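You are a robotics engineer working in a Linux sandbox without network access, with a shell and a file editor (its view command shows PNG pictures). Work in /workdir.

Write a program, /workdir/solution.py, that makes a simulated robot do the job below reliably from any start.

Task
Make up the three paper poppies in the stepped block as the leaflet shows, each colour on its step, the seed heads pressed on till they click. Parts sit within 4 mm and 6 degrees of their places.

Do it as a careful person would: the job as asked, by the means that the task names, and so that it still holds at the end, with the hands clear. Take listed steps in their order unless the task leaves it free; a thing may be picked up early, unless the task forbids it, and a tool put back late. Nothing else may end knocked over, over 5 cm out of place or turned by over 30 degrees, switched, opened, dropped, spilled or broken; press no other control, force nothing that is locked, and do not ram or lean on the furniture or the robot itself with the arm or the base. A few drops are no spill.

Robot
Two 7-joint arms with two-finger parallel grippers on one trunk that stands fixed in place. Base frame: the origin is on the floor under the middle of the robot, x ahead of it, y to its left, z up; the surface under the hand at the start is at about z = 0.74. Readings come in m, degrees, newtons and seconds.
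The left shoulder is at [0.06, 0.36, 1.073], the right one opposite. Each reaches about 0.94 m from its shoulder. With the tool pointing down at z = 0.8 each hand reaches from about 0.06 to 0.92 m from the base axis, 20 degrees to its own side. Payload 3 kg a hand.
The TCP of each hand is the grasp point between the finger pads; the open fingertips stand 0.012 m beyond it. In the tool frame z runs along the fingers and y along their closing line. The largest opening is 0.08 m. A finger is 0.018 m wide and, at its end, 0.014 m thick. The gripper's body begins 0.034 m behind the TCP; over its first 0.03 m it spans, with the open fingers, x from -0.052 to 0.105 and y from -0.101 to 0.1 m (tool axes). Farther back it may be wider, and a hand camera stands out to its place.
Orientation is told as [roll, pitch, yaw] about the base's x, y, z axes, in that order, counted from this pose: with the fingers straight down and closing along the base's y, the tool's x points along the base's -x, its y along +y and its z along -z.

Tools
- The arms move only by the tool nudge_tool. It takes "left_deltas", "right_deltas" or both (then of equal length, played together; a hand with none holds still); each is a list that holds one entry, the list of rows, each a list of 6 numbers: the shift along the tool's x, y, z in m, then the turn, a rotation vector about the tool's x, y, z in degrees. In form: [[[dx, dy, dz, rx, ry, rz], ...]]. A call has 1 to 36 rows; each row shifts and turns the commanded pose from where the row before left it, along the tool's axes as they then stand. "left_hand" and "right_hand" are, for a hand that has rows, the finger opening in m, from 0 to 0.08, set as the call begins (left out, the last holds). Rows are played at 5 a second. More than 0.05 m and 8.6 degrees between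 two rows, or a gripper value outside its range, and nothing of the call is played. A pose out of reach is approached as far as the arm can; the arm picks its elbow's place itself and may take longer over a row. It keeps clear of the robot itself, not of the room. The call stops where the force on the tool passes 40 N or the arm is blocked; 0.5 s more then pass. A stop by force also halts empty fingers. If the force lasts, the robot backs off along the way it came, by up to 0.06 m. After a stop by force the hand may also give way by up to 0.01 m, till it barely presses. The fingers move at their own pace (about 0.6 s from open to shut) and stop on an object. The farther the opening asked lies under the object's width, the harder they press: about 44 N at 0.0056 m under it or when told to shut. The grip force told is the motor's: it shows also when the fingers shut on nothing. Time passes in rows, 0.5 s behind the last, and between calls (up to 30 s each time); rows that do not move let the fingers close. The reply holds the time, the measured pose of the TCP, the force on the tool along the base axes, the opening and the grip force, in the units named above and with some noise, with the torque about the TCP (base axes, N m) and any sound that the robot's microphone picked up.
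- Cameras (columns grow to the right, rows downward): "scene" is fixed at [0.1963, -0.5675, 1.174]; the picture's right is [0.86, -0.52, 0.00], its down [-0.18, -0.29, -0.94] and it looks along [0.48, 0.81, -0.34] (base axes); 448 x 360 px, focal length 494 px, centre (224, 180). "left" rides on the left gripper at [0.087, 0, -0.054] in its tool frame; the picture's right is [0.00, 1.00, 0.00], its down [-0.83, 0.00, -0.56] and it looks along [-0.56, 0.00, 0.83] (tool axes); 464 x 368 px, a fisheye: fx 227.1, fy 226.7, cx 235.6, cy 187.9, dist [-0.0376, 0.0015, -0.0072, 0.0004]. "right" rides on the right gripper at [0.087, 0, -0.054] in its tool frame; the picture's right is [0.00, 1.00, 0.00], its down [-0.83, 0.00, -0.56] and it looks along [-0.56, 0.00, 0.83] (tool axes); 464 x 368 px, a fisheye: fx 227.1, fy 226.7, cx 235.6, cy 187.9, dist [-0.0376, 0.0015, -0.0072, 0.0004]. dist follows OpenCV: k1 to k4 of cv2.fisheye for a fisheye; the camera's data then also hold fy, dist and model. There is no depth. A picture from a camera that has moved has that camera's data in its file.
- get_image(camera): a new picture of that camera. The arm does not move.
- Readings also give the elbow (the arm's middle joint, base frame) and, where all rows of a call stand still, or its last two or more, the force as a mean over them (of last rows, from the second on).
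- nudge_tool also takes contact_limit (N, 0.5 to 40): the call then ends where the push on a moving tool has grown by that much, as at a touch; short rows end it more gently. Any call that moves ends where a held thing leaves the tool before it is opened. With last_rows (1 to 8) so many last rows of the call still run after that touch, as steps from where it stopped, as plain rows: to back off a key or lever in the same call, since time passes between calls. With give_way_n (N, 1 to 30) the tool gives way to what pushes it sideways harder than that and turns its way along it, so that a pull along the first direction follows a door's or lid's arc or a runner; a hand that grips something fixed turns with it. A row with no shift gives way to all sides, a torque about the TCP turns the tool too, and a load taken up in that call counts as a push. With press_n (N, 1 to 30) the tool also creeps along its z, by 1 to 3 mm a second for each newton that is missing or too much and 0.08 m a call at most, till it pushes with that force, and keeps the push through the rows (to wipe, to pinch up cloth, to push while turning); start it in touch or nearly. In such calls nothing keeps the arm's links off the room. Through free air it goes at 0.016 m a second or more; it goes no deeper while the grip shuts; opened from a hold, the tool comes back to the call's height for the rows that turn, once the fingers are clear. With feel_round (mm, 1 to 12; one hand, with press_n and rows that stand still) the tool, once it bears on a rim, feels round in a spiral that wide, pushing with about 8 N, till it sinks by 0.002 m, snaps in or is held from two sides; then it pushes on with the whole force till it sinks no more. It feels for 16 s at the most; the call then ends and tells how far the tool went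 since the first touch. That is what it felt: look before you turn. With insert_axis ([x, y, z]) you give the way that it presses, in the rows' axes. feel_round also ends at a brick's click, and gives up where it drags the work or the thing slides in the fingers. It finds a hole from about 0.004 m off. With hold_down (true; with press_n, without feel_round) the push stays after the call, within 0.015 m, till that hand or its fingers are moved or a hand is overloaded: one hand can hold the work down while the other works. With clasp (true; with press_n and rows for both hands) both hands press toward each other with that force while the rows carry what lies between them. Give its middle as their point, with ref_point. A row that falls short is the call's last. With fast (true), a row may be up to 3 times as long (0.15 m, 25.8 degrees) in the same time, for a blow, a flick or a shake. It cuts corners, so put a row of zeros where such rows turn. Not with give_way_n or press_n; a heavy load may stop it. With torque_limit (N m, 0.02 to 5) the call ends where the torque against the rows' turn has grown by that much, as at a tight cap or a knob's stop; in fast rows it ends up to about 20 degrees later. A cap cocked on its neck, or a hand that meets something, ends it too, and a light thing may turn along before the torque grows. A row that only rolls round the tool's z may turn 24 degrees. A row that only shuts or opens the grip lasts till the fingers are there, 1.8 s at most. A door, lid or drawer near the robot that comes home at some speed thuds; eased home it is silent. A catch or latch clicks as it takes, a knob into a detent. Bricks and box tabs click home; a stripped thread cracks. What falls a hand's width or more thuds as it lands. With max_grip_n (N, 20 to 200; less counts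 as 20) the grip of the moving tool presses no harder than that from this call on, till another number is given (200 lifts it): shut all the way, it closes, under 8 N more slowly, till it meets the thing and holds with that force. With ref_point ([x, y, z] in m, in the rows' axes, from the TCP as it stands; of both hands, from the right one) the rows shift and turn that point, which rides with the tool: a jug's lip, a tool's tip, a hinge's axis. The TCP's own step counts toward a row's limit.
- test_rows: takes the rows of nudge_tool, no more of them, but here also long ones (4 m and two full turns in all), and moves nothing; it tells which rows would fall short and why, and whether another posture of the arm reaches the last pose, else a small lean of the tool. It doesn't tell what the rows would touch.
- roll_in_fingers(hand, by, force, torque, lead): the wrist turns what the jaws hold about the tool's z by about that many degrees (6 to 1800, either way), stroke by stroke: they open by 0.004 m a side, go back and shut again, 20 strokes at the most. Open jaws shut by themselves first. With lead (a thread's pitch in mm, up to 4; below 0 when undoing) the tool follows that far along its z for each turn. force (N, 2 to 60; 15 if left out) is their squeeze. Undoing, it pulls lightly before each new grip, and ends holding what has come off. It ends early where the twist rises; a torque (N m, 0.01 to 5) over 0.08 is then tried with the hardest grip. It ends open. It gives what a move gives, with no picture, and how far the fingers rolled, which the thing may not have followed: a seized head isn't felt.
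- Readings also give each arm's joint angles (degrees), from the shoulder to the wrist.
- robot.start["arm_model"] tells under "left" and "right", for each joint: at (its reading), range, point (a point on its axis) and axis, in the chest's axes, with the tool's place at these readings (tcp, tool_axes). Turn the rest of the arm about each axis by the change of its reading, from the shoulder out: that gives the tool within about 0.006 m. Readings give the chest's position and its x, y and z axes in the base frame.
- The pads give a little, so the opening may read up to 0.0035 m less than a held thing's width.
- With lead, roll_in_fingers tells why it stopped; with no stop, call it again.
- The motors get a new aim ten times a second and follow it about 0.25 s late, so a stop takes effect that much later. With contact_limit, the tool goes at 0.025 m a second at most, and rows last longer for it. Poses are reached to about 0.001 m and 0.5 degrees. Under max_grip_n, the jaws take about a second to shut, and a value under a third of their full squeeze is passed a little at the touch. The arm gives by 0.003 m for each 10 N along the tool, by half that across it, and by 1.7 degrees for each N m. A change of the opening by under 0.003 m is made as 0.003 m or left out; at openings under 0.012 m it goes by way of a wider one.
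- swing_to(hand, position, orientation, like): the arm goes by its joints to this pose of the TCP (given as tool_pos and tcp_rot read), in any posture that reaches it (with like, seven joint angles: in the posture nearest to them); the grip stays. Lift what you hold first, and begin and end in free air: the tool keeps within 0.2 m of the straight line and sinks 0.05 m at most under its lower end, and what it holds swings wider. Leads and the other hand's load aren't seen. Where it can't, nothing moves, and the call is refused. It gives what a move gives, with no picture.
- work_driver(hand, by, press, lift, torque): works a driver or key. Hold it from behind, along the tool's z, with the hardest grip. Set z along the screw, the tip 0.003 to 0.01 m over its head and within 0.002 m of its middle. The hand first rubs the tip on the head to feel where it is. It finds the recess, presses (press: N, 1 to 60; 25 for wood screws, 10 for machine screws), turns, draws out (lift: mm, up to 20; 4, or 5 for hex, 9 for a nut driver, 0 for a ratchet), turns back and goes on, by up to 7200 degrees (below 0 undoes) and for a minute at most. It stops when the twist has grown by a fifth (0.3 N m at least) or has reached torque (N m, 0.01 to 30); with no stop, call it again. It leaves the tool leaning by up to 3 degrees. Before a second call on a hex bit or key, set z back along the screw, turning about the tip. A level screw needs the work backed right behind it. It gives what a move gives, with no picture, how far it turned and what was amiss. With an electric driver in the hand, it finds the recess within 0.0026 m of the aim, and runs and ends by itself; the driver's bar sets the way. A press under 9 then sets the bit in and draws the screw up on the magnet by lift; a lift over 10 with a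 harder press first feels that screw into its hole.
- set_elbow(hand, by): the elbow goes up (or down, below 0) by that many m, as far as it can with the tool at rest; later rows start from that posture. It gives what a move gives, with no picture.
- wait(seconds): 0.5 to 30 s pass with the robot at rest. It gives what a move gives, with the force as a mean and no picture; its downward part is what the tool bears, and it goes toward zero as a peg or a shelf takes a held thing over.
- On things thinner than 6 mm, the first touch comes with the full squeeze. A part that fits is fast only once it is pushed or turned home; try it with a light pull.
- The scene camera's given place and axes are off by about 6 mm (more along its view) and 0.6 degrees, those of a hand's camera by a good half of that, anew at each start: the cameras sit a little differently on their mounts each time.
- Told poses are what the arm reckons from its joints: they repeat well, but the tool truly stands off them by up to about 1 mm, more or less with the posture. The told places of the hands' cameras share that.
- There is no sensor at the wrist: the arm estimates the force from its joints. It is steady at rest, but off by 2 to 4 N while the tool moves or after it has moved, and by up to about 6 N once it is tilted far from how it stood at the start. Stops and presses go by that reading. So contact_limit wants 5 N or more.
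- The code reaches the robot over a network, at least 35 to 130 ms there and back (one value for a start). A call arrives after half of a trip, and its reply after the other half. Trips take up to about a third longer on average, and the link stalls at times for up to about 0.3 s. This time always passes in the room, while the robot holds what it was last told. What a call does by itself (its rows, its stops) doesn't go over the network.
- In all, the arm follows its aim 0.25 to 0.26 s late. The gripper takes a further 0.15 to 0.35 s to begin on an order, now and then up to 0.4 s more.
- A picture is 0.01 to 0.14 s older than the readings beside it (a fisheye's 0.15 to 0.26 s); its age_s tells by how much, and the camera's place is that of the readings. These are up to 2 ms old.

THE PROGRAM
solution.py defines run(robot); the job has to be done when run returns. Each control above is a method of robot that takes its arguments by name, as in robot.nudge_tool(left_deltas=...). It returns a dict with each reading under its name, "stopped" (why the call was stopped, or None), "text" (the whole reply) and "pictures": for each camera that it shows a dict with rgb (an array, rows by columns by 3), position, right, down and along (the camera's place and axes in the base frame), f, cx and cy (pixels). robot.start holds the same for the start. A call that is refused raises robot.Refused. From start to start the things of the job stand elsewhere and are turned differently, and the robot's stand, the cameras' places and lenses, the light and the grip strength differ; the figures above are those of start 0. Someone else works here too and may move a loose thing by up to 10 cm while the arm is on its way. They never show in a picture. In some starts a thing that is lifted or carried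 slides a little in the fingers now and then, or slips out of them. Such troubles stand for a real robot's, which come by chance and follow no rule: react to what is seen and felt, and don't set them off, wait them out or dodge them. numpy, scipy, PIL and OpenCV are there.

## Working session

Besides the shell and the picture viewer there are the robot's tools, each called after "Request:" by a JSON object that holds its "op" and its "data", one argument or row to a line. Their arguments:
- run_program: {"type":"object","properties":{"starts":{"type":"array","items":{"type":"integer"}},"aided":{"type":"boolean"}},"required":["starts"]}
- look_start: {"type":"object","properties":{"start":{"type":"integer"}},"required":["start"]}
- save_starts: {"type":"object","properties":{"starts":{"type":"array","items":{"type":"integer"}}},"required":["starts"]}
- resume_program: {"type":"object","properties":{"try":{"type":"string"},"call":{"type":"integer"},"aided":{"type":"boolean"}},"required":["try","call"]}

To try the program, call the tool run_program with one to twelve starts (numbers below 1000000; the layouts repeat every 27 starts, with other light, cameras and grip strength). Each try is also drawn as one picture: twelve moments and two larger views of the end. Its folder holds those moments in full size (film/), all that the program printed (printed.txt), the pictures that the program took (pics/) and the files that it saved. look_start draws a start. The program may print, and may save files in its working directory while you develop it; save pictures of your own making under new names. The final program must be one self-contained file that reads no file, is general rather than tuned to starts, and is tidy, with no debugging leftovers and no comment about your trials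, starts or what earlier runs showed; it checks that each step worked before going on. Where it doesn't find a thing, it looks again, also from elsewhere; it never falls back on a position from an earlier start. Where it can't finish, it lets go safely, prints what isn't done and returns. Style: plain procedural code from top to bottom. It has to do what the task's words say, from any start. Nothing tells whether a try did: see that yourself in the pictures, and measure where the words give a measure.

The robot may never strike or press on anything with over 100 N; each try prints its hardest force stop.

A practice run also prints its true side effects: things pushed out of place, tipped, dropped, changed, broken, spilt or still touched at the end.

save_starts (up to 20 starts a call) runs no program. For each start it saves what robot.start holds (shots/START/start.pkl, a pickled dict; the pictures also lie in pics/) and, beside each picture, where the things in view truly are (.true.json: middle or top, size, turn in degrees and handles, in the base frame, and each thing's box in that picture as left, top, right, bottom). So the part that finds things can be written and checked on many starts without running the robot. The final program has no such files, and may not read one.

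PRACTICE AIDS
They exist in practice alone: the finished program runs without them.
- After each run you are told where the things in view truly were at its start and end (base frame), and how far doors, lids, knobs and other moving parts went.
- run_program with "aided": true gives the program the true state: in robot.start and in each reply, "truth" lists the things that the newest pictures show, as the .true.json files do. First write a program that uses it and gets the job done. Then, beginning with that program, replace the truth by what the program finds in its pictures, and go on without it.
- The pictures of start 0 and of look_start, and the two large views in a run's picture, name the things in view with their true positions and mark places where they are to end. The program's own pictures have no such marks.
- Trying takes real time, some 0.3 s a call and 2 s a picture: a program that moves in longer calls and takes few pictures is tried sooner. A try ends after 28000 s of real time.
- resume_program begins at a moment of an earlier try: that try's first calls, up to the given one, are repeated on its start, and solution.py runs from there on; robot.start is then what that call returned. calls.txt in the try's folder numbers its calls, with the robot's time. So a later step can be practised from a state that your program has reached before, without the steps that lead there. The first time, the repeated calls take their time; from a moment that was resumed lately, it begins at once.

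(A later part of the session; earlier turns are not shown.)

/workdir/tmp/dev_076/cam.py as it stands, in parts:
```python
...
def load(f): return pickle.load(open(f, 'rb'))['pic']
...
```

Request:
{"op": "run_program", "data": {
  "starts": [1048,1049,1050,1051,1052,1053,1054,1055,1056,1057,1058,1059]
}}

```text
start 1048: the program ran to its end; ended at 986 s after 630 calls; force stops 0; side effects: none; picture: runs/076_start1048/film.png
truly, at the start (base frame, m): stepped block middle [0.667, 0.28, 0.767], turned -90.0 degrees; poppy stem middle [0.808, 0.047, 0.814], turned -85.0 degrees; leaf collar middle [0.405, 0.313, 0.751], turned -100.0 degrees; large orange petal cup middle [0.672, 0.022, 0.754], turned -171.0 degrees; small orange petal cup middle [0.532, 0.354, 0.753], turned 159.0 degrees; poppy stem middle [0.812, -0.005, 0.814], turned -85.0 degrees; leaf collar middle [0.378, 0.091, 0.751], turned -86.0 degrees; large yellow petal cup middle [0.446, 0.51, 0.754], turned -113.0 degrees; small yellow petal cup middle [0.528, 0.237, 0.753], turned 130.0 degrees; poppy stem middle [0.816, -0.056, 0.814], turned -85.0 degrees; leaf collar middle [0.526, 0.144, 0.751], turned 34.0 degrees; large pink petal cup middle [0.77, 0.392, 0.754], turned -15.0 degrees; small pink petal cup middle [0.791, 0.295, 0.753], turned -173.0 degrees; seed head middle [0.665, -0.092, 0.749], turned 138.0 degrees; seed head middle [0.573, -0.079, 0.749], turned -66.0 degrees; seed head middle [0.806, -0.132, 0.749], turned 116.0 degrees
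truly, at the end (base frame, m): stepped block middle [0.667, 0.28, 0.767], turned -90.0 degrees; poppy stem middle [0.668, 0.186, 0.814], turned -85.0 degrees; leaf collar middle [0.668, 0.281, 0.819], turned -140.0 degrees; large orange petal cup middle [0.667, 0.375, 0.896], turned -159.0 degrees; small orange petal cup middle [0.667, 0.374, 0.903], turned 127.0 degrees; poppy stem middle [0.668, 0.28, 0.826], turned -87.0 degrees; leaf collar middle [0.668, 0.187, 0.807], turned -72.0 degrees; large yellow petal cup middle [0.668, 0.28, 0.884], turned -162.0 degrees; small yellow petal cup middle [0.668, 0.281, 0.891], turned 128.0 degrees; poppy stem middle [0.667, 0.374, 0.838], turned -85.0 degrees; leaf collar middle [0.667, 0.374, 0.831], turned 124.0 degrees; large pink petal cup middle [0.667, 0.186, 0.872], turned -16.0 degrees; small pink petal cup middle [0.668, 0.186, 0.879], turned 125.0 degrees; seed head middle [0.668, 0.186, 0.89], turned -71.0 degrees; seed head middle [0.667, 0.374, 0.914], turned -45.0 degrees; seed head middle [0.668, 0.28, 0.902], turned -38.0 degrees
The three poppies are made up.

start 1049: the program ran to its end; ended at 1024 s after 668 calls; force stops 0; side effects: none; picture: runs/076_start1049/film.png
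truly, at the start (base frame, m): stepped block middle [0.684, 0.292, 0.767], turned -89.0 degrees; poppy stem middle [0.8, 0.093, 0.814], turned -90.0 degrees; leaf collar middle [0.405, 0.357, 0.751], turned 178.0 degrees; large orange petal cup middle [0.688, 0.015, 0.754], turned 131.0 degrees; small orange petal cup middle [0.778, 0.406, 0.753], turned -67.0 degrees; poppy stem middle [0.8, 0.041, 0.814], turned -90.0 degrees; leaf collar middle [0.535, 0.025, 0.751], turned -100.0 degrees; large yellow petal cup middle [0.383, 0.509, 0.754], turned 134.0 degrees; small yellow petal cup middle [0.792, 0.264, 0.753], turned -82.0 degrees; poppy stem middle [0.8, -0.011, 0.814], turned -90.0 degrees; leaf collar middle [0.564, 0.477, 0.751], turned 22.0 degrees; large pink petal cup middle [0.693, 0.535, 0.754], turned -146.0 degrees; small pink petal cup middle [0.6, 0.198, 0.753], turned 91.0 degrees; seed head middle [0.565, 0.375, 0.749], turned 54.0 degrees; seed head middle [0.456, 0.239, 0.749], turned -136.0 degrees; seed head middle [0.483, 0.327, 0.749], turned -170.0 degrees
truly, at the end (base frame, m): stepped block middle [0.684, 0.292, 0.767], turned -89.0 degrees; poppy stem middle [0.685, 0.198, 0.814], turned -45.0 degrees; leaf collar middle [0.684, 0.292, 0.819], turned 43.0 degrees; large orange petal cup middle [0.683, 0.386, 0.896], turned 128.0 degrees; small orange petal cup middle [0.683, 0.386, 0.903], turned -54.0 degrees; poppy stem middle [0.684, 0.292, 0.826], turned -23.0 degrees; leaf collar middle [0.685, 0.198, 0.807], turned -68.0 degrees; large yellow petal cup middle [0.684, 0.292, 0.884], turned 127.0 degrees; small yellow petal cup middle [0.685, 0.292, 0.891], turned 38.0 degrees; poppy stem middle [0.683, 0.386, 0.838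], turned -89.0 degrees; leaf collar middle [0.683, 0.385, 0.831], turned -55.0 degrees; large pink petal cup middle [0.685, 0.198, 0.872], turned 126.0 degrees; small pink petal cup middle [0.685, 0.198, 0.879], turned 38.0 degrees; seed head middle [0.684, 0.292, 0.902], turned -50.0 degrees; seed head middle [0.683, 0.386, 0.914], turned -45.0 degrees; seed head middle [0.685, 0.198, 0.89], turned -49.0 degrees
stem: the small pink is not where it was
The three poppies are made up.

start 1050: the program ran to its end; ended at 945 s after 608 calls; force stops 0; side effects: none; picture: runs/076_start1050/film.png
truly, at the start (base frame, m): stepped block middle [0.64, 0.212, 0.767], turned -80.0 degrees; poppy stem middle [0.796, 0.027, 0.814], turned -97.0 degrees; leaf collar middle [0.397, 0.281, 0.751], turned 115.0 degrees; large orange petal cup middle [0.503, -0.095, 0.754], turned 107.0 degrees; small orange petal cup middle [0.782, 0.357, 0.753], turned 129.0 degrees; poppy stem middle [0.789, -0.024, 0.814], turned -97.0 degrees; leaf collar middle [0.528, 0.187, 0.751], turned -63.0 degrees; large yellow petal cup middle [0.626, 0.463, 0.754], turned -67.0 degrees; small yellow petal cup middle [0.79, 0.146, 0.753], turned -49.0 degrees; poppy stem middle [0.783, -0.076, 0.814], turned -97.0 degrees; leaf collar middle [0.448, 0.41, 0.751], turned 148.0 degrees; large pink petal cup middle [0.768, 0.474, 0.754], turned 149.0 degrees; small pink petal cup middle [0.787, 0.243, 0.753], turned -10.0 degrees; seed head middle [0.515, 0.274, 0.749], turned -105.0 degrees; seed head middle [0.69, -0.109, 0.749], turned 6.0 degrees; seed head middle [0.666, 0.018, 0.749], turned 131.0 degrees
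truly, at the end (base frame, m): stepped block middle [0.64, 0.212, 0.767], turned -80.0 degrees; poppy stem middle [0.656, 0.12, 0.814], turned -88.0 degrees; leaf collar middle [0.656, 0.119, 0.807], turned 120.0 degrees; large orange petal cup middle [0.623, 0.304, 0.896], turned 137.0 degrees; small orange petal cup middle [0.623, 0.304, 0.903], turned 136.0 degrees; poppy stem middle [0.64, 0.212, 0.826], turned -88.0 degrees; leaf collar middle [0.623, 0.305, 0.831], turned -45.0 degrees; large yellow petal cup middle [0.64, 0.212, 0.884], turned -79.0 degrees; small yellow petal cup middle [0.64, 0.212, 0.891], turned -47.0 degrees; poppy stem middle [0.623, 0.305, 0.838], turned -75.0 degrees; leaf collar middle [0.64, 0.212, 0.819], turned 47.0 degrees; large pink petal cup middle [0.656, 0.12, 0.872], turned -8.0 degrees; small pink petal cup middle [0.656, 0.12, 0.879], turned -42.0 degrees; seed head middle [0.64, 0.212, 0.902], turned -54.0 degrees; seed head middle [0.656, 0.12, 0.89], turned -52.0 degrees; seed head middle [0.623, 0.305, 0.914], turned -52.0 degrees
The three poppies are made up.

start 1051: the program ran to its end; ended at 1326 s after 779 calls; force stops 0; side effects: none; picture: runs/076_start1051/film.png
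truly, at the start (base frame, m): stepped block middle [0.665, 0.264, 0.767], turned -93.0 degrees; poppy stem middle [0.76, 0.058, 0.814], turned -94.0 degrees; leaf collar middle [0.459, 0.425, 0.751], turned 81.0 degrees; large orange petal cup middle [0.659, -0.036, 0.754], turned 83.0 degrees; small orange petal cup middle [0.797, 0.445, 0.753], turned 114.0 degrees; poppy stem middle [0.756, 0.006, 0.814], turned -94.0 degrees; leaf collar middle [0.508, 0.311, 0.751], turned -179.0 degrees; large yellow petal cup middle [0.56, 0.386, 0.754], turned 175.0 degrees; small yellow petal cup middle [0.764, 0.146, 0.753], turned -134.0 degrees; poppy stem middle [0.752, -0.045, 0.814], turned -94.0 degrees; leaf collar middle [0.494, 0.155, 0.751], turned -118.0 degrees; large pink petal cup middle [0.616, 0.516, 0.754], turned -91.0 degrees; small pink petal cup middle [0.777, 0.284, 0.753], turned -118.0 degrees; seed head middle [0.512, -0.09, 0.749], turned 76.0 degrees; seed head middle [0.824, 0.008, 0.749], turned -132.0 degrees; seed head middle [0.617, 0.077, 0.749], turned -136.0 degrees
truly, at the end (base frame, m): stepped block middle [0.665, 0.264, 0.767], turned -93.0 degrees; poppy stem middle [0.66, 0.17, 0.814], turned -82.0 degrees; leaf collar middle [0.665, 0.263, 0.819], turned 36.0 degrees; large orange petal cup middle [0.67, 0.358, 0.896], turned 124.0 degrees; small orange petal cup middle [0.67, 0.358, 0.903], turned 123.0 degrees; poppy stem middle [0.664, 0.263, 0.826], turned -83.0 degrees; leaf collar middle [0.67, 0.357, 0.831], turned 124.0 degrees; large yellow petal cup middle [0.664, 0.263, 0.884], turned 123.0 degrees; small yellow petal cup middle [0.665, 0.264, 0.891], turned -57.0 degrees; poppy stem middle [0.669, 0.358, 0.838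], turned -82.0 degrees; leaf collar middle [0.66, 0.169, 0.807], turned -71.0 degrees; large pink petal cup middle [0.66, 0.17, 0.872], turned -164.0 degrees; small pink petal cup middle [0.66, 0.17, 0.879], turned -149.0 degrees; seed head middle [0.664, 0.263, 0.902], turned -48.0 degrees; seed head middle [0.66, 0.17, 0.89], turned -38.0 degrees; seed head middle [0.669, 0.358, 0.914], turned -60.0 degrees
collar: the fingers missed the head
collar: the fingers missed the head
collar: the head is not where it was
collar: the fingers missed the head
The three poppies are made up.

start 1052: the program ran to its end; ended at 882 s after 589 calls; force stops 0; side effects: none; picture: runs/076_start1052/film.png
truly, at the start (base frame, m): stepped block middle [0.629, 0.243, 0.767], turned -81.0 degrees; poppy stem middle [0.784, 0.005, 0.814], turned -82.0 degrees; leaf collar middle [0.495, 0.402, 0.751], turned -18.0 degrees; large orange petal cup middle [0.677, -0.006, 0.754], turned 169.0 degrees; small orange petal cup middle [0.733, 0.377, 0.753], turned -5.0 degrees; poppy stem middle [0.791, -0.046, 0.814], turned -82.0 degrees; leaf collar middle [0.513, 0.297, 0.751], turned -28.0 degrees; large yellow petal cup middle [0.554, 0.558, 0.754], turned 170.0 degrees; small yellow petal cup middle [0.76, 0.11, 0.753], turned -79.0 degrees; poppy stem middle [0.798, -0.098, 0.814], turned -82.0 degrees; leaf collar middle [0.484, 0.204, 0.751], turned -64.0 degrees; large pink petal cup middle [0.709, 0.478, 0.754], turned 15.0 degrees; small pink petal cup middle [0.754, 0.291, 0.753], turned -26.0 degrees; seed head middle [0.529, 0.081, 0.749], turned 65.0 degrees; seed head middle [0.572, 0.048, 0.749], turned 83.0 degrees; seed head middle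 [0.561, -0.04, 0.749], turned 87.0 degrees
truly, at the end (base frame, m): stepped block middle [0.629, 0.243, 0.767], turned -81.0 degrees; poppy stem middle [0.643, 0.15, 0.814], turned -90.0 degrees; leaf collar middle [0.628, 0.243, 0.819], turned -135.0 degrees; large orange petal cup middle [0.614, 0.336, 0.896], turned -151.0 degrees; small orange petal cup middle [0.614, 0.336, 0.903], turned 45.0 degrees; poppy stem middle [0.629, 0.243, 0.826], turned -75.0 degrees; leaf collar middle [0.615, 0.336, 0.831], turned -47.0 degrees; large yellow petal cup middle [0.629, 0.243, 0.884], turned 134.0 degrees; small yellow petal cup middle [0.629, 0.243, 0.891], turned 41.0 degrees; poppy stem middle [0.615, 0.336, 0.838], turned -59.0 degrees; leaf collar middle [0.642, 0.15, 0.807], turned -62.0 degrees; large pink petal cup middle [0.643, 0.15, 0.872], turned -83.0 degrees; small pink petal cup middle [0.643, 0.15, 0.879], turned -45.0 degrees; seed head middle [0.643, 0.15, 0.89], turned -57.0 degrees; seed head middle [0.615, 0.335, 0.914], turned -49.0 degrees; seed head middle [0.629, 0.243, 0.902], turned -52.0 degrees
The three poppies are made up.

start 1053: the program ran to its end; ended at 1046 s after 718 calls; force stops 0; side effects: none; picture: runs/076_start1053/film.png
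truly, at the start (base frame, m): stepped block middle [0.649, 0.236, 0.767], turned -93.0 degrees; poppy stem middle [0.783, 0.013, 0.814], turned -85.0 degrees; leaf collar middle [0.482, 0.094, 0.751], turned -173.0 degrees; large orange petal cup middle [0.643, 0.011, 0.754], turned 101.0 degrees; small orange petal cup middle [0.758, 0.451, 0.753], turned -163.0 degrees; poppy stem middle [0.787, -0.038, 0.814], turned -85.0 degrees; leaf collar middle [0.545, 0.006, 0.751], turned 119.0 degrees; large yellow petal cup middle [0.441, 0.45, 0.754], turned 124.0 degrees; small yellow petal cup middle [0.538, 0.256, 0.753], turned 4.0 degrees; poppy stem middle [0.792, -0.09, 0.814], turned -85.0 degrees; leaf collar middle [0.408, 0.226, 0.751], turned 86.0 degrees; large pink petal cup middle [0.647, 0.482, 0.754], turned 48.0 degrees; small pink petal cup middle [0.766, 0.222, 0.753], turned -37.0 degrees; seed head middle [0.523, 0.334, 0.749], turned 15.0 degrees; seed head middle [0.505, 0.157, 0.749], turned 93.0 degrees; seed head middle [0.551, -0.087, 0.749], turned -5.0 degrees
truly, at the end (base frame, m): stepped block middle [0.649, 0.236, 0.767], turned -93.0 degrees; poppy stem middle [0.645, 0.143, 0.814], turned -90.0 degrees; leaf collar middle [0.649, 0.236, 0.819], turned -145.0 degrees; large orange petal cup middle [0.654, 0.331, 0.896], turned -165.0 degrees; small orange petal cup middle [0.655, 0.331, 0.903], turned -56.0 degrees; poppy stem middle [0.649, 0.237, 0.826], turned -89.0 degrees; leaf collar middle [0.654, 0.33, 0.831], turned 122.0 degrees; large yellow petal cup middle [0.649, 0.236, 0.884], turned 123.0 degrees; small yellow petal cup middle [0.65, 0.236, 0.891], turned -56.0 degrees; poppy stem middle [0.654, 0.33, 0.838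], turned -57.0 degrees; leaf collar middle [0.645, 0.143, 0.807], turned 112.0 degrees; large pink petal cup middle [0.645, 0.143, 0.872], turned 54.0 degrees; small pink petal cup middle [0.645, 0.143, 0.879], turned -52.0 degrees; seed head middle [0.654, 0.33, 0.914], turned -60.0 degrees; seed head middle [0.645, 0.143, 0.89], turned -54.0 degrees; seed head middle [0.649, 0.236, 0.902], turned -59.0 degrees
The three poppies are made up.

start 1054: the program ran to its end; ended at 953 s after 615 calls; force stops 0; side effects: none; picture: runs/076_start1054/film.png
truly, at the start (base frame, m): stepped block middle [0.621, 0.311, 0.767], turned -87.0 degrees; poppy stem middle [0.799, 0.007, 0.814], turned -83.0 degrees; leaf collar middle [0.729, 0.297, 0.751], turned -134.0 degrees; large orange petal cup middle [0.647, -0.074, 0.754], turned -10.0 degrees; small orange petal cup middle [0.765, 0.39, 0.753], turned -70.0 degrees; poppy stem middle [0.806, -0.045, 0.814], turned -83.0 degrees; leaf collar middle [0.746, 0.099, 0.751], turned 95.0 degrees; large yellow petal cup middle [0.436, 0.522, 0.754], turned -127.0 degrees; small yellow petal cup middle [0.448, 0.225, 0.753], turned 1.0 degrees; poppy stem middle [0.812, -0.096, 0.814], turned -83.0 degrees; leaf collar middle [0.473, 0.104, 0.751], turned 80.0 degrees; large pink petal cup middle [0.744, 0.507, 0.754], turned -19.0 degrees; small pink petal cup middle [0.791, 0.2, 0.753], turned -174.0 degrees; seed head middle [0.647, 0.093, 0.749], turned 93.0 degrees; seed head middle [0.55, 0.04, 0.749], turned -90.0 degrees; seed head middle [0.393, 0.159, 0.749], turned -152.0 degrees
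truly, at the end (base frame, m): stepped block middle [0.621, 0.311, 0.767], turned -87.0 degrees; poppy stem middle [0.626, 0.217, 0.814], turned -80.0 degrees; leaf collar middle [0.62, 0.311, 0.819], turned 43.0 degrees; large orange petal cup middle [0.615, 0.405, 0.896], turned 57.0 degrees; small orange petal cup middle [0.615, 0.405, 0.903], turned 41.0 degrees; poppy stem middle [0.621, 0.311, 0.826], turned -80.0 degrees; leaf collar middle [0.616, 0.405, 0.831], turned 131.0 degrees; large yellow petal cup middle [0.621, 0.311, 0.884], turned -158.0 degrees; small yellow petal cup middle [0.62, 0.311, 0.891], turned 39.0 degrees; poppy stem middle [0.615, 0.405, 0.838], turned -59.0 degrees; leaf collar middle [0.626, 0.216, 0.807], turned 115.0 degrees; large pink petal cup middle [0.626, 0.217, 0.872], turned -159.0 degrees; small pink petal cup middle [0.626, 0.217, 0.879], turned 125.0 degrees; seed head middle [0.626, 0.217, 0.89], turned -55.0 degrees; seed head middle [0.621, 0.311, 0.902], turned -52.0 degrees; seed head middle [0.615, 0.405, 0.914], turned -42.0 degrees
stem: the collar is not where it was
The three poppies are made up.

start 1055: the program ran to its end; ended at 974 s after 629 calls; force stops 0; side effects: none; picture: runs/076_start1055/film.png
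truly, at the start (base frame, m): stepped block middle [0.642, 0.259, 0.767], turned -98.0 degrees; poppy stem middle [0.772, 0.055, 0.814], turned -97.0 degrees; leaf collar middle [0.473, 0.33, 0.751], turned 64.0 degrees; large orange petal cup middle [0.664, -0.001, 0.754], turned -1.0 degrees; small orange petal cup middle [0.747, 0.267, 0.753], turned 95.0 degrees; poppy stem middle [0.766, 0.004, 0.814], turned -97.0 degrees; leaf collar middle [0.457, 0.089, 0.751], turned -24.0 degrees; large yellow petal cup middle [0.567, 0.503, 0.754], turned 25.0 degrees; small yellow petal cup middle [0.567, 0.061, 0.753], turned 162.0 degrees; poppy stem middle [0.759, -0.048, 0.814], turned -97.0 degrees; leaf collar middle [0.677, -0.11, 0.751], turned -3.0 degrees; large pink petal cup middle [0.727, 0.484, 0.754], turned -142.0 degrees; small pink petal cup middle [0.741, 0.18, 0.753], turned -93.0 degrees; seed head middle [0.81, -0.12, 0.749], turned 21.0 degrees; seed head middle [0.457, -0.045, 0.749], turned 69.0 degrees; seed head middle [0.654, 0.074, 0.749], turned 44.0 degrees
truly, at the end (base frame, m): stepped block middle [0.642, 0.259, 0.767], turned -98.0 degrees; poppy stem middle [0.629, 0.166, 0.814], turned -47.0 degrees; leaf collar middle [0.629, 0.166, 0.807], turned 103.0 degrees; large orange petal cup middle [0.655, 0.353, 0.896], turned 45.0 degrees; small orange petal cup middle [0.655, 0.353, 0.903], turned 28.0 degrees; poppy stem middle [0.642, 0.259, 0.826], turned -74.0 degrees; leaf collar middle [0.641, 0.259, 0.819], turned 29.0 degrees; large yellow petal cup middle [0.641, 0.259, 0.884], turned -26.0 degrees; small yellow petal cup middle [0.642, 0.26, 0.891], turned 118.0 degrees; poppy stem middle [0.655, 0.353, 0.838], turned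 -89.0 degrees; leaf collar middle [0.655, 0.352, 0.831], turned -62.0 degrees; large pink petal cup middle [0.629, 0.167, 0.872], turned 47.0 degrees; small pink petal cup middle [0.63, 0.167, 0.879], turned -152.0 degrees; seed head middle [0.655, 0.353, 0.914], turned -31.0 degrees; seed head middle [0.629, 0.166, 0.89], turned -69.0 degrees; seed head middle [0.642, 0.259, 0.902], turned -77.0 degrees
The three poppies are made up.

start 1056: the program ran to its end; ended at 951 s after 623 calls; force stops 0; side effects: none; picture: runs/076_start1056/film.png
truly, at the start (base frame, m): stepped block middle [0.673, 0.23, 0.767], turned -83.0 degrees; poppy stem middle [0.835, 0.061, 0.814], turned -84.0 degrees; leaf collar middle [0.529, 0.2, 0.751], turned 72.0 degrees; large orange petal cup middle [0.559, -0.118, 0.754], turned -38.0 degrees; small orange petal cup middle [0.815, 0.207, 0.753], turned 93.0 degrees; poppy stem middle [0.84, 0.009, 0.814], turned -84.0 degrees; leaf collar middle [0.696, 0.439, 0.751], turned -177.0 degrees; large yellow petal cup middle [0.39, 0.405, 0.754], turned 47.0 degrees; small yellow petal cup middle [0.686, -0.107, 0.753], turned -57.0 degrees; poppy stem middle [0.845, -0.042, 0.814], turned -84.0 degrees; leaf collar middle [0.355, 0.188, 0.751], turned 10.0 degrees; large pink petal cup middle [0.581, 0.499, 0.754], turned 108.0 degrees; small pink petal cup middle [0.553, 0.349, 0.753], turned 17.0 degrees; seed head middle [0.685, 0.03, 0.749], turned -45.0 degrees; seed head middle [0.76, -0.037, 0.749], turned 55.0 degrees; seed head middle [0.578, 0.084, 0.749], turned -143.0 degrees
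truly, at the end (base frame, m): stepped block middle [0.673, 0.23, 0.767], turned -83.0 degrees; poppy stem middle [0.685, 0.137, 0.814], turned -124.0 degrees; leaf collar middle [0.673, 0.23, 0.819], turned 43.0 degrees; large orange petal cup middle [0.661, 0.323, 0.896], turned -10.0 degrees; small orange petal cup middle [0.662, 0.324, 0.903], turned 45.0 degrees; poppy stem middle [0.673, 0.23, 0.826], turned -81.0 degrees; leaf collar middle [0.685, 0.137, 0.807], turned 116.0 degrees; large yellow petal cup middle [0.673, 0.23, 0.884], turned 61.0 degrees; small yellow petal cup middle [0.673, 0.231, 0.891], turned -48.0 degrees; poppy stem middle [0.661, 0.324, 0.838], turned -89.0 degrees; leaf collar middle [0.661, 0.324, 0.831], turned -48.0 degrees; large pink petal cup middle [0.685, 0.137, 0.872], turned 63.0 degrees; small pink petal cup middle [0.685, 0.137, 0.879], turned -44.0 degrees; seed head middle [0.673, 0.23, 0.902], turned -38.0 degrees; seed head middle [0.662, 0.324, 0.914], turned -55.0 degrees; seed head middle [0.685, 0.137, 0.89], turned -62.0 degrees
The three poppies are made up.

start 1057: the program ran to its end; ended at 1155 s after 680 calls; force stops 0; side effects: none; picture: runs/076_start1057/film.png
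truly, at the start (base frame, m): stepped block middle [0.692, 0.354, 0.767], turned 74.0 degrees; poppy stem middle [0.829, 0.204, 0.814], turned -91.0 degrees; leaf collar middle [0.525, 0.429, 0.751], turned -37.0 degrees; large orange petal cup middle [0.682, 0.132, 0.754], turned -102.0 degrees; small orange petal cup middle [0.834, 0.44, 0.753], turned -56.0 degrees; poppy stem middle [0.828, 0.152, 0.814], turned -91.0 degrees; leaf collar middle [0.428, 0.121, 0.751], turned 40.0 degrees; large yellow petal cup middle [0.654, 0.57, 0.754], turned -9.0 degrees; small yellow petal cup middle [0.502, 0.291, 0.753], turned 30.0 degrees; poppy stem middle [0.827, 0.1, 0.814], turned -91.0 degrees; leaf collar middle [0.577, 0.014, 0.751], turned 50.0 degrees; large pink petal cup middle [0.796, 0.573, 0.754], turned 129.0 degrees; small pink petal cup middle [0.835, 0.282, 0.753], turned -145.0 degrees; seed head middle [0.586, 0.11, 0.749], turned -177.0 degrees; seed head middle [0.863, 0.009, 0.749], turned 49.0 degrees; seed head middle [0.77, 0.005, 0.749], turned -109.0 degrees
truly, at the end (base frame, m): stepped block middle [0.692, 0.354, 0.767], turned 74.0 degrees; poppy stem middle [0.718, 0.445, 0.814], turned -17.0 degrees; leaf collar middle [0.717, 0.444, 0.807], turned -85.0 degrees; large orange petal cup middle [0.666, 0.264, 0.896], turned -141.0 degrees; small orange petal cup middle [0.667, 0.264, 0.903], turned -158.0 degrees; poppy stem middle [0.692, 0.354, 0.826], turned -62.0 degrees; leaf collar middle [0.666, 0.264, 0.831], turned 108.0 degrees; large yellow petal cup middle [0.692, 0.355, 0.884], turned 3.0 degrees; small yellow petal cup middle [0.692, 0.355, 0.891], turned 22.0 degrees; poppy stem middle [0.667, 0.264, 0.838],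 turned -107.0 degrees; leaf collar middle [0.692, 0.355, 0.819], turned -159.0 degrees; large pink petal cup middle [0.717, 0.445, 0.872], turned 2.0 degrees; small pink petal cup middle [0.717, 0.445, 0.879], turned -161.0 degrees; seed head middle [0.667, 0.264, 0.914], turned -46.0 degrees; seed head middle [0.718, 0.445, 0.89], turned -65.0 degrees; seed head middle [0.692, 0.354, 0.902], turned -54.0 degrees
collar: the left hand did not get there: stopped in row 4 (left hand): the held thing left the tool; the commanded pose is now the measured one
head: the right hand did not get there: stopped in row 5 (right hand): the held thing left the tool; the commanded pose is now the measured one
The three poppies are made up.

start 1058: the program ran to its end; ended at 945 s after 618 calls; force stops 0; side effects: none; picture: runs/076_start1058/film.png
truly, at the start (base frame, m): stepped block middle [0.68, 0.242, 0.767], turned -85.0 degrees; poppy stem middle [0.809, 0.121, 0.814], turned -97.0 degrees; leaf collar middle [0.575, 0.375, 0.751], turned -95.0 degrees; large orange petal cup middle [0.664, -0.002, 0.754], turned -168.0 degrees; small orange petal cup middle [0.779, 0.492, 0.753], turned -52.0 degrees; poppy stem middle [0.803, 0.069, 0.814], turned -97.0 degrees; leaf collar middle [0.476, 0.515, 0.751], turned 66.0 degrees; large yellow petal cup middle [0.573, 0.628, 0.754], turned -169.0 degrees; small yellow petal cup middle [0.533, 0.206, 0.753], turned 174.0 degrees; poppy stem middle [0.796, 0.018, 0.814], turned -97.0 degrees; leaf collar middle [0.44, 0.158, 0.751], turned 99.0 degrees; large pink petal cup middle [0.648, 0.505, 0.754], turned -17.0 degrees; small pink petal cup middle [0.783, 0.251, 0.753], turned 32.0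 degrees; seed head middle [0.516, 0.27, 0.749], turned 151.0 degrees; seed head middle [0.455, 0.369, 0.749], turned 58.0 degrees; seed head middle [0.87, -0.109, 0.749], turned 125.0 degrees
truly, at the end (base frame, m): stepped block middle [0.68, 0.242, 0.767], turned -85.0 degrees; poppy stem middle [0.68, 0.242, 0.826], turned 176.0 degrees; leaf collar middle [0.68, 0.242, 0.819], turned -139.0 degrees; large orange petal cup middle [0.672, 0.336, 0.896], turned -158.0 degrees; small orange petal cup middle [0.672, 0.336, 0.903], turned 135.0 degrees; poppy stem middle [0.688, 0.148, 0.814], turned -48.0 degrees; leaf collar middle [0.672, 0.336, 0.831], turned 130.0 degrees; large yellow petal cup middle [0.68, 0.242, 0.884], turned 131.0 degrees; small yellow petal cup middle [0.68, 0.242, 0.891], turned 130.0 degrees; poppy stem middle [0.672, 0.336, 0.838], turned -109.0 degrees; leaf collar middle [0.688, 0.149, 0.807], turned 116.0 degrees; large pink petal cup middle [0.688, 0.149, 0.872], turned -86.0 degrees; small pink petal cup middle [0.688, 0.149, 0.879], turned 39.0 degrees; seed head middle [0.688, 0.148, 0.89], turned -49.0 degrees; seed head middle [0.68, 0.242, 0.902], turned -65.0 degrees; seed head middle [0.672, 0.336, 0.914], turned -46.0 degrees
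The three poppies are made up.

start 1059: the program ran to its end; ended at 1141 s after 757 calls; force stops 0; side effects: none; picture: runs/076_start1059/film.png
truly, at the start (base frame, m): stepped block middle [0.681, 0.223, 0.767], turned -91.0 degrees; poppy stem middle [0.803, 0.057, 0.814], turned -103.0 degrees; leaf collar middle [0.523, 0.334, 0.751], turned 26.0 degrees; large orange petal cup middle [0.497, -0.082, 0.754], turned -92.0 degrees; small orange petal cup middle [0.803, 0.43, 0.753], turned 122.0 degrees; poppy stem middle [0.792, 0.006, 0.814], turned -103.0 degrees; leaf collar middle [0.503, 0.241, 0.751], turned 80.0 degrees; large yellow petal cup middle [0.44, 0.486, 0.754], turned -157.0 degrees; small yellow petal cup middle [0.782, 0.15, 0.753], turned -79.0 degrees; poppy stem middle [0.781, -0.045, 0.814], turned -103.0 degrees; leaf collar middle [0.463, 0.075, 0.751], turned -99.0 degrees; large pink petal cup middle [0.687, 0.478, 0.754], turned -28.0 degrees; small pink petal cup middle [0.656, 0.033, 0.753], turned 11.0 degrees; seed head middle [0.555, 0.125, 0.749], turned 138.0 degrees; seed head middle [0.442, 0.159, 0.749], turned 89.0 degrees; seed head middle [0.876, -0.052, 0.749], turned 9.0 degrees
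truly, at the end (base frame, m): stepped block middle [0.681, 0.223, 0.767], turned -91.0 degrees; poppy stem middle [0.68, 0.13, 0.814], turned -59.0 degrees; leaf collar middle [0.682, 0.317, 0.831], turned -55.0 degrees; large orange petal cup middle [0.682, 0.318, 0.896], turned -19.0 degrees; small orange petal cup middle [0.682, 0.318, 0.903], turned 34.0 degrees; poppy stem middle [0.681, 0.224, 0.826], turned -78.0 degrees; leaf collar middle [0.679, 0.13, 0.807], turned 109.0 degrees; large yellow petal cup middle [0.681, 0.223, 0.884], turned -162.0 degrees; small yellow petal cup middle [0.681, 0.223, 0.891], turned -146.0 degrees; poppy stem middle [0.682, 0.318, 0.838], turned -103.0 degrees; leaf collar middle [0.681, 0.223, 0.819], turned -144.0 degrees; large pink petal cup middle [0.679, 0.129, 0.872], turned -161.0 degrees; small pink petal cup middle [0.68, 0.13, 0.879], turned 37.0 degrees; seed head middle [0.681, 0.224, 0.902], turned -70.0 degrees; seed head middle [0.68, 0.13, 0.89], turned -59.0 degrees; seed head middle [0.682, 0.318, 0.914], turned 75.0 degrees
head: the head is not where it was
The three poppies are made up.
```

```bash
cd /workdir/tmp; cat > yaw076.py <<'E'
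# block yaw; collars, large, small in the order orange, yellow, pink (from the end-of-run listing)
R={1048:(-90,(124,-140,-72),(-159,-162,-16),(127,128,125)),
1049:(-89,(-55,43,-68),(128,127,126),(-54,38,38)),
1050:(-80,(-45,47,120),(137,-79,-8),(136,-47,-42)),
1051:(-93,(124,36,-71),(124,123,-164),(123,-57,-149)),
1052:(-81,(-47,-135,-62),(-151,134,-83),(45,41,-45)),
1053:(-93,(122,-145,112),(-165,123,54),(-56,-56,-52)),
1054:(-87,(131,43,115),(57,-158,-159),(41,39,125)),
1055:(-98,(-62,29,103),(45,-26,47),(28,118,-152)),
1056:(-83,(-48,43,116),(-10,61,63),(45,-48,-44)),
1057:(74,(108,-159,-85),(-141,3,2),(-158,22,-161)),
1058:(-85,(130,-139,116),(-158,131,-86),(135,130,39)),
1059:(-91,(-55,-144,109),(-19,-162,-161),(34,-146,37))}
w=lambda v,p:(v+p/2)%p-p/2
for s,(b,c,l,m) in R.items():
    o=[[int(w(y-b-t,180)) for y,t in zip(c,(35,-53,20))],[int(w(y-b,72)) for y in l],[int(w(y-b-36,90)) for y in m]]
    print(s,o,'max',max(abs(v) for r in o for v in r))
E
python3 yaw076.py; cd ..; cmp solution.py tmp/final_v5.py && echo same; grep -nE "pickle|open\(|DBG|truth|import " solution.py; grep -niE "#.*(start [0-9]|try|trial|run [0-9])" solution.py
```

```text
1048 [[-1, 3, -2], [3, 0, 2], [1, 2, -1]] max 3
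1049 [[-1, 5, 1], [1, 0, -1], [-1, 1, 1]] max 5
1050 [[0, 0, 0], [1, 1, 0], [0, -3, 2]] max 3
1051 [[2, 2, 2], [1, 0, 1], [0, 0, -2]] max 2
1052 [[-1, -1, -1], [2, -1, -2], [0, -4, 0]] max 4
1053 [[0, 1, 5], [0, 0, 3], [1, 1, 5]] max 5
1054 [[3, 3, 2], [0, 1, 0], [2, 0, -4]] max 4
1055 [[1, 0, 1], [-1, 0, 1], [0, 0, 0]] max 1
1056 [[0, -1, -1], [1, 0, 2], [2, -1, 3]] max 3
1057 [[-1, 0, 1], [1, 1, 0], [2, 2, -1]] max 2
1058 [[0, -1, 1], [-1, 0, -1], [4, -1, -2]] max 4
1059 [[1, 0, 0], [0, 1, 2], [-1, -1, 2]] max 2
same
6:from collections import Counter
7:from itertools import product
9:import cv2
10:import numpy as np
11:from scipy.spatial.transform import Rotation
18:# ---------------------------------------------------------------- geometry
```

View /workdir/runs/076_start1057/film.png

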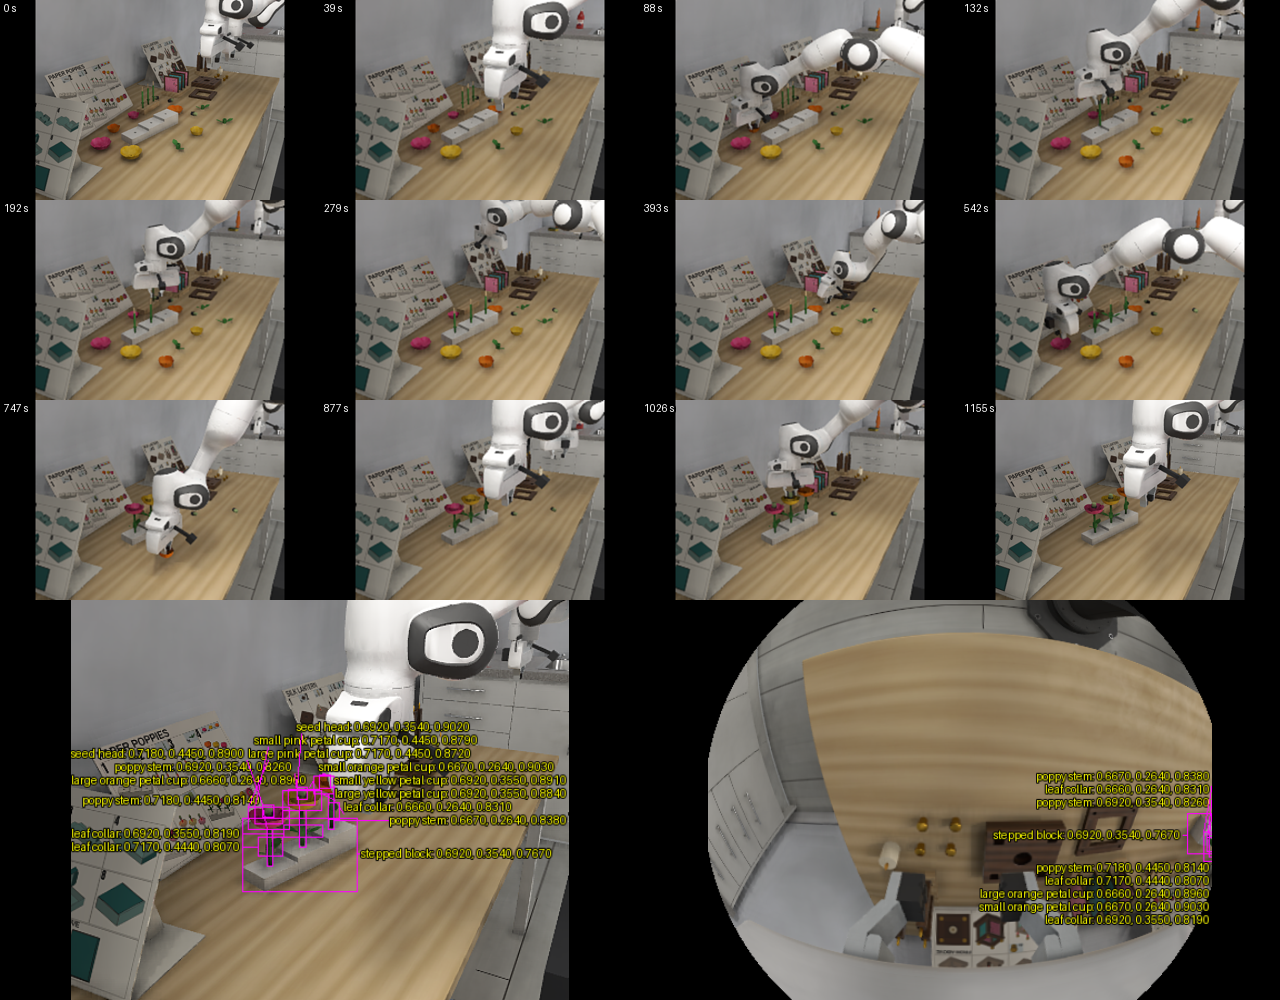

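View /workdir/runs/076_start1051/film.png

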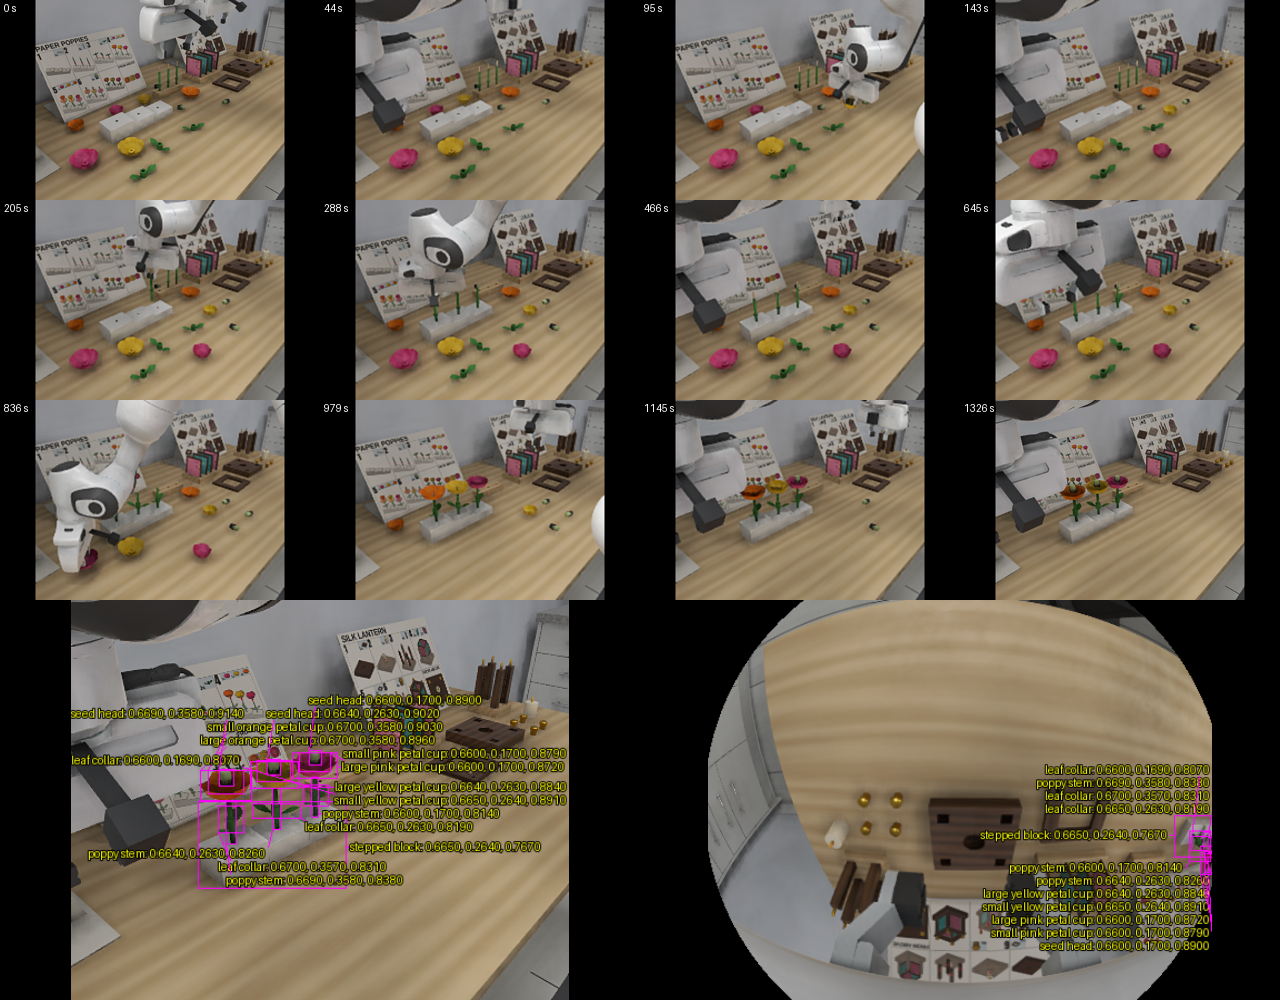

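```bash
cd /workdir
for r in 045 060 065 071 076; do echo "$r: done $(grep -l 'made up' runs/${r}_*/printed.txt | wc -l) of $(ls -d runs/${r}_* | wc -l)"; grep -H "Not done" runs/${r}_*/printed.txt | cut -c1-140; done
python3 - <<'E'
import glob,pickle,os
for d in sorted(glob.glob('/workdir/runs/*')):
    n=os.path.basename(d)
    if n[:3] in ('045','060','065','071','076'): continue
    P=sorted(glob.glob(d+'/p0*.pkl'))
    aided=None
    if P:
        try: aided=bool(pickle.load(open(P[0],'rb')).get('truth'))
        except Exception: pass
    if not aided: print(n,aided,repr(open(d+'/printed.txt').read()[-70:]) if os.path.exists(d+'/printed.txt') else '')
E
```

```text
045: done 10 of 12
runs/045_start1003/printed.txt:Not done: the head of the orange flower is not on, nor what comes after it
runs/045_start1006/printed.txt:Not done: the small yellow of the yellow flower is not on, nor what comes after it
060: done 12 of 12
065: done 11 of 12
runs/065_start1030/printed.txt:Not done: the collar of the orange flower is not on, nor what comes after it
071: done 11 of 12
runs/071_start1036/printed.txt:Not done: the head of the orange flower is not on, nor what comes after it
076: done 12 of 12
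002_start1 None 
004_start0 None 'e tool\'s z of", \'chest position\', \'chest axes\', \'truth\', \'pictures\'])\n'
005_start0 None '.4 -0.9] 0.35 F [0.2, -1.6, 0.9] op 0.0799 0.0 stop None t 42.5 [] []\n'
006_start0 None '  c6 small yellow petal cup [0.538, 0.255, 0.753] 3.0 0 [0.74, 0.767]\n'
007_start0 None '   large yellow petal cup [0.435, 0.45, 0.791] 144.0 1 [0.776, 0.807]\n'
008_start0 None '3 0.1  \n     d4 poppy stem [0.654, 0.33, 0.839] -84.0 0 [0.77, 0.907]\n'
009_start27 None "2, 0.0, -1.7] op 0.0341 0.1  ['stops so far: 1, the hardest at 40 N']\n"
010_start0 None ' 0.917]\n     g2 leaf collar [0.654, 0.331, 0.831] 0.0 0 [0.82, 0.841]\n'
011_start0 None '0.892]\n     h11 seed head [0.655, 0.331, 0.957] -2.0 6 [0.941, 0.973]\n'
012_start0 None ", -1.4, 1.7] op 0.0298 0.0  \n['stopped', 'text', 'taken', 'pictures']\n"
013_start15 None ''
013_start2 None ''
013_start4 None ''
013_start5 None ''
014_start27 None ''
014_start9 None ''
015_start27 None "13 (row 13: the arm is stretched; short by 0.007 m and 0.0 degrees)']\n"
017_start0 None '17.2, 15.0, 2.8, 103.3, -1.2, 61.7, -39.4] [0.2131, 0.309, 1.3569] []\n'
025_start5 None 
026_start5 None 
027_start10 None 
027_start14 None 
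027_start19 None 
027_start20 None 
027_start21 None 
027_start22 None 
027_start23 None 
027_start24 None 
027_start25 None 
027_start26 None 
027_start5 None 
027_start9 None 
046_start1006 None "0991]\nleft joints allow a turn about the tool's z of: [160.0, -160.0]\n"
047_start1006 None ' 0.1], [-2.1, -28.6, -18.1, 149.0, -10.1, 58.9, -12.8], 0.0161, None]\n'
048_start1006 None ', -0.4], [5.8, -29.6, -25.8, 148.6, -14.5, 59.2, -9.8], 0.0162, None]\n'
053_start7 None "                                   ~~~^^^^^^^^^^^\nKeyError: 'unknown'\n"
054_start7 None '                             ~^^^^^^\nKeyError: slice(None, 110, None)\n'
055_start7 None "not access local variable 't' where it is not associated with a value\n"
```

```bash
cd /workdir && cmp solution.py tmp/final_v5.py && echo same && python3 -m py_compile solution.py && echo compiles && wc -l solution.py && grep -nE "open\(|pickle|truth|imwrite|\.save\(|np\.load" solution.py; ls -d */ | head -30
```

```text
same
compiles
1465 solution.py
__pycache__/
dev/
pics/
runs/
shots/
start0/
tmp/
```

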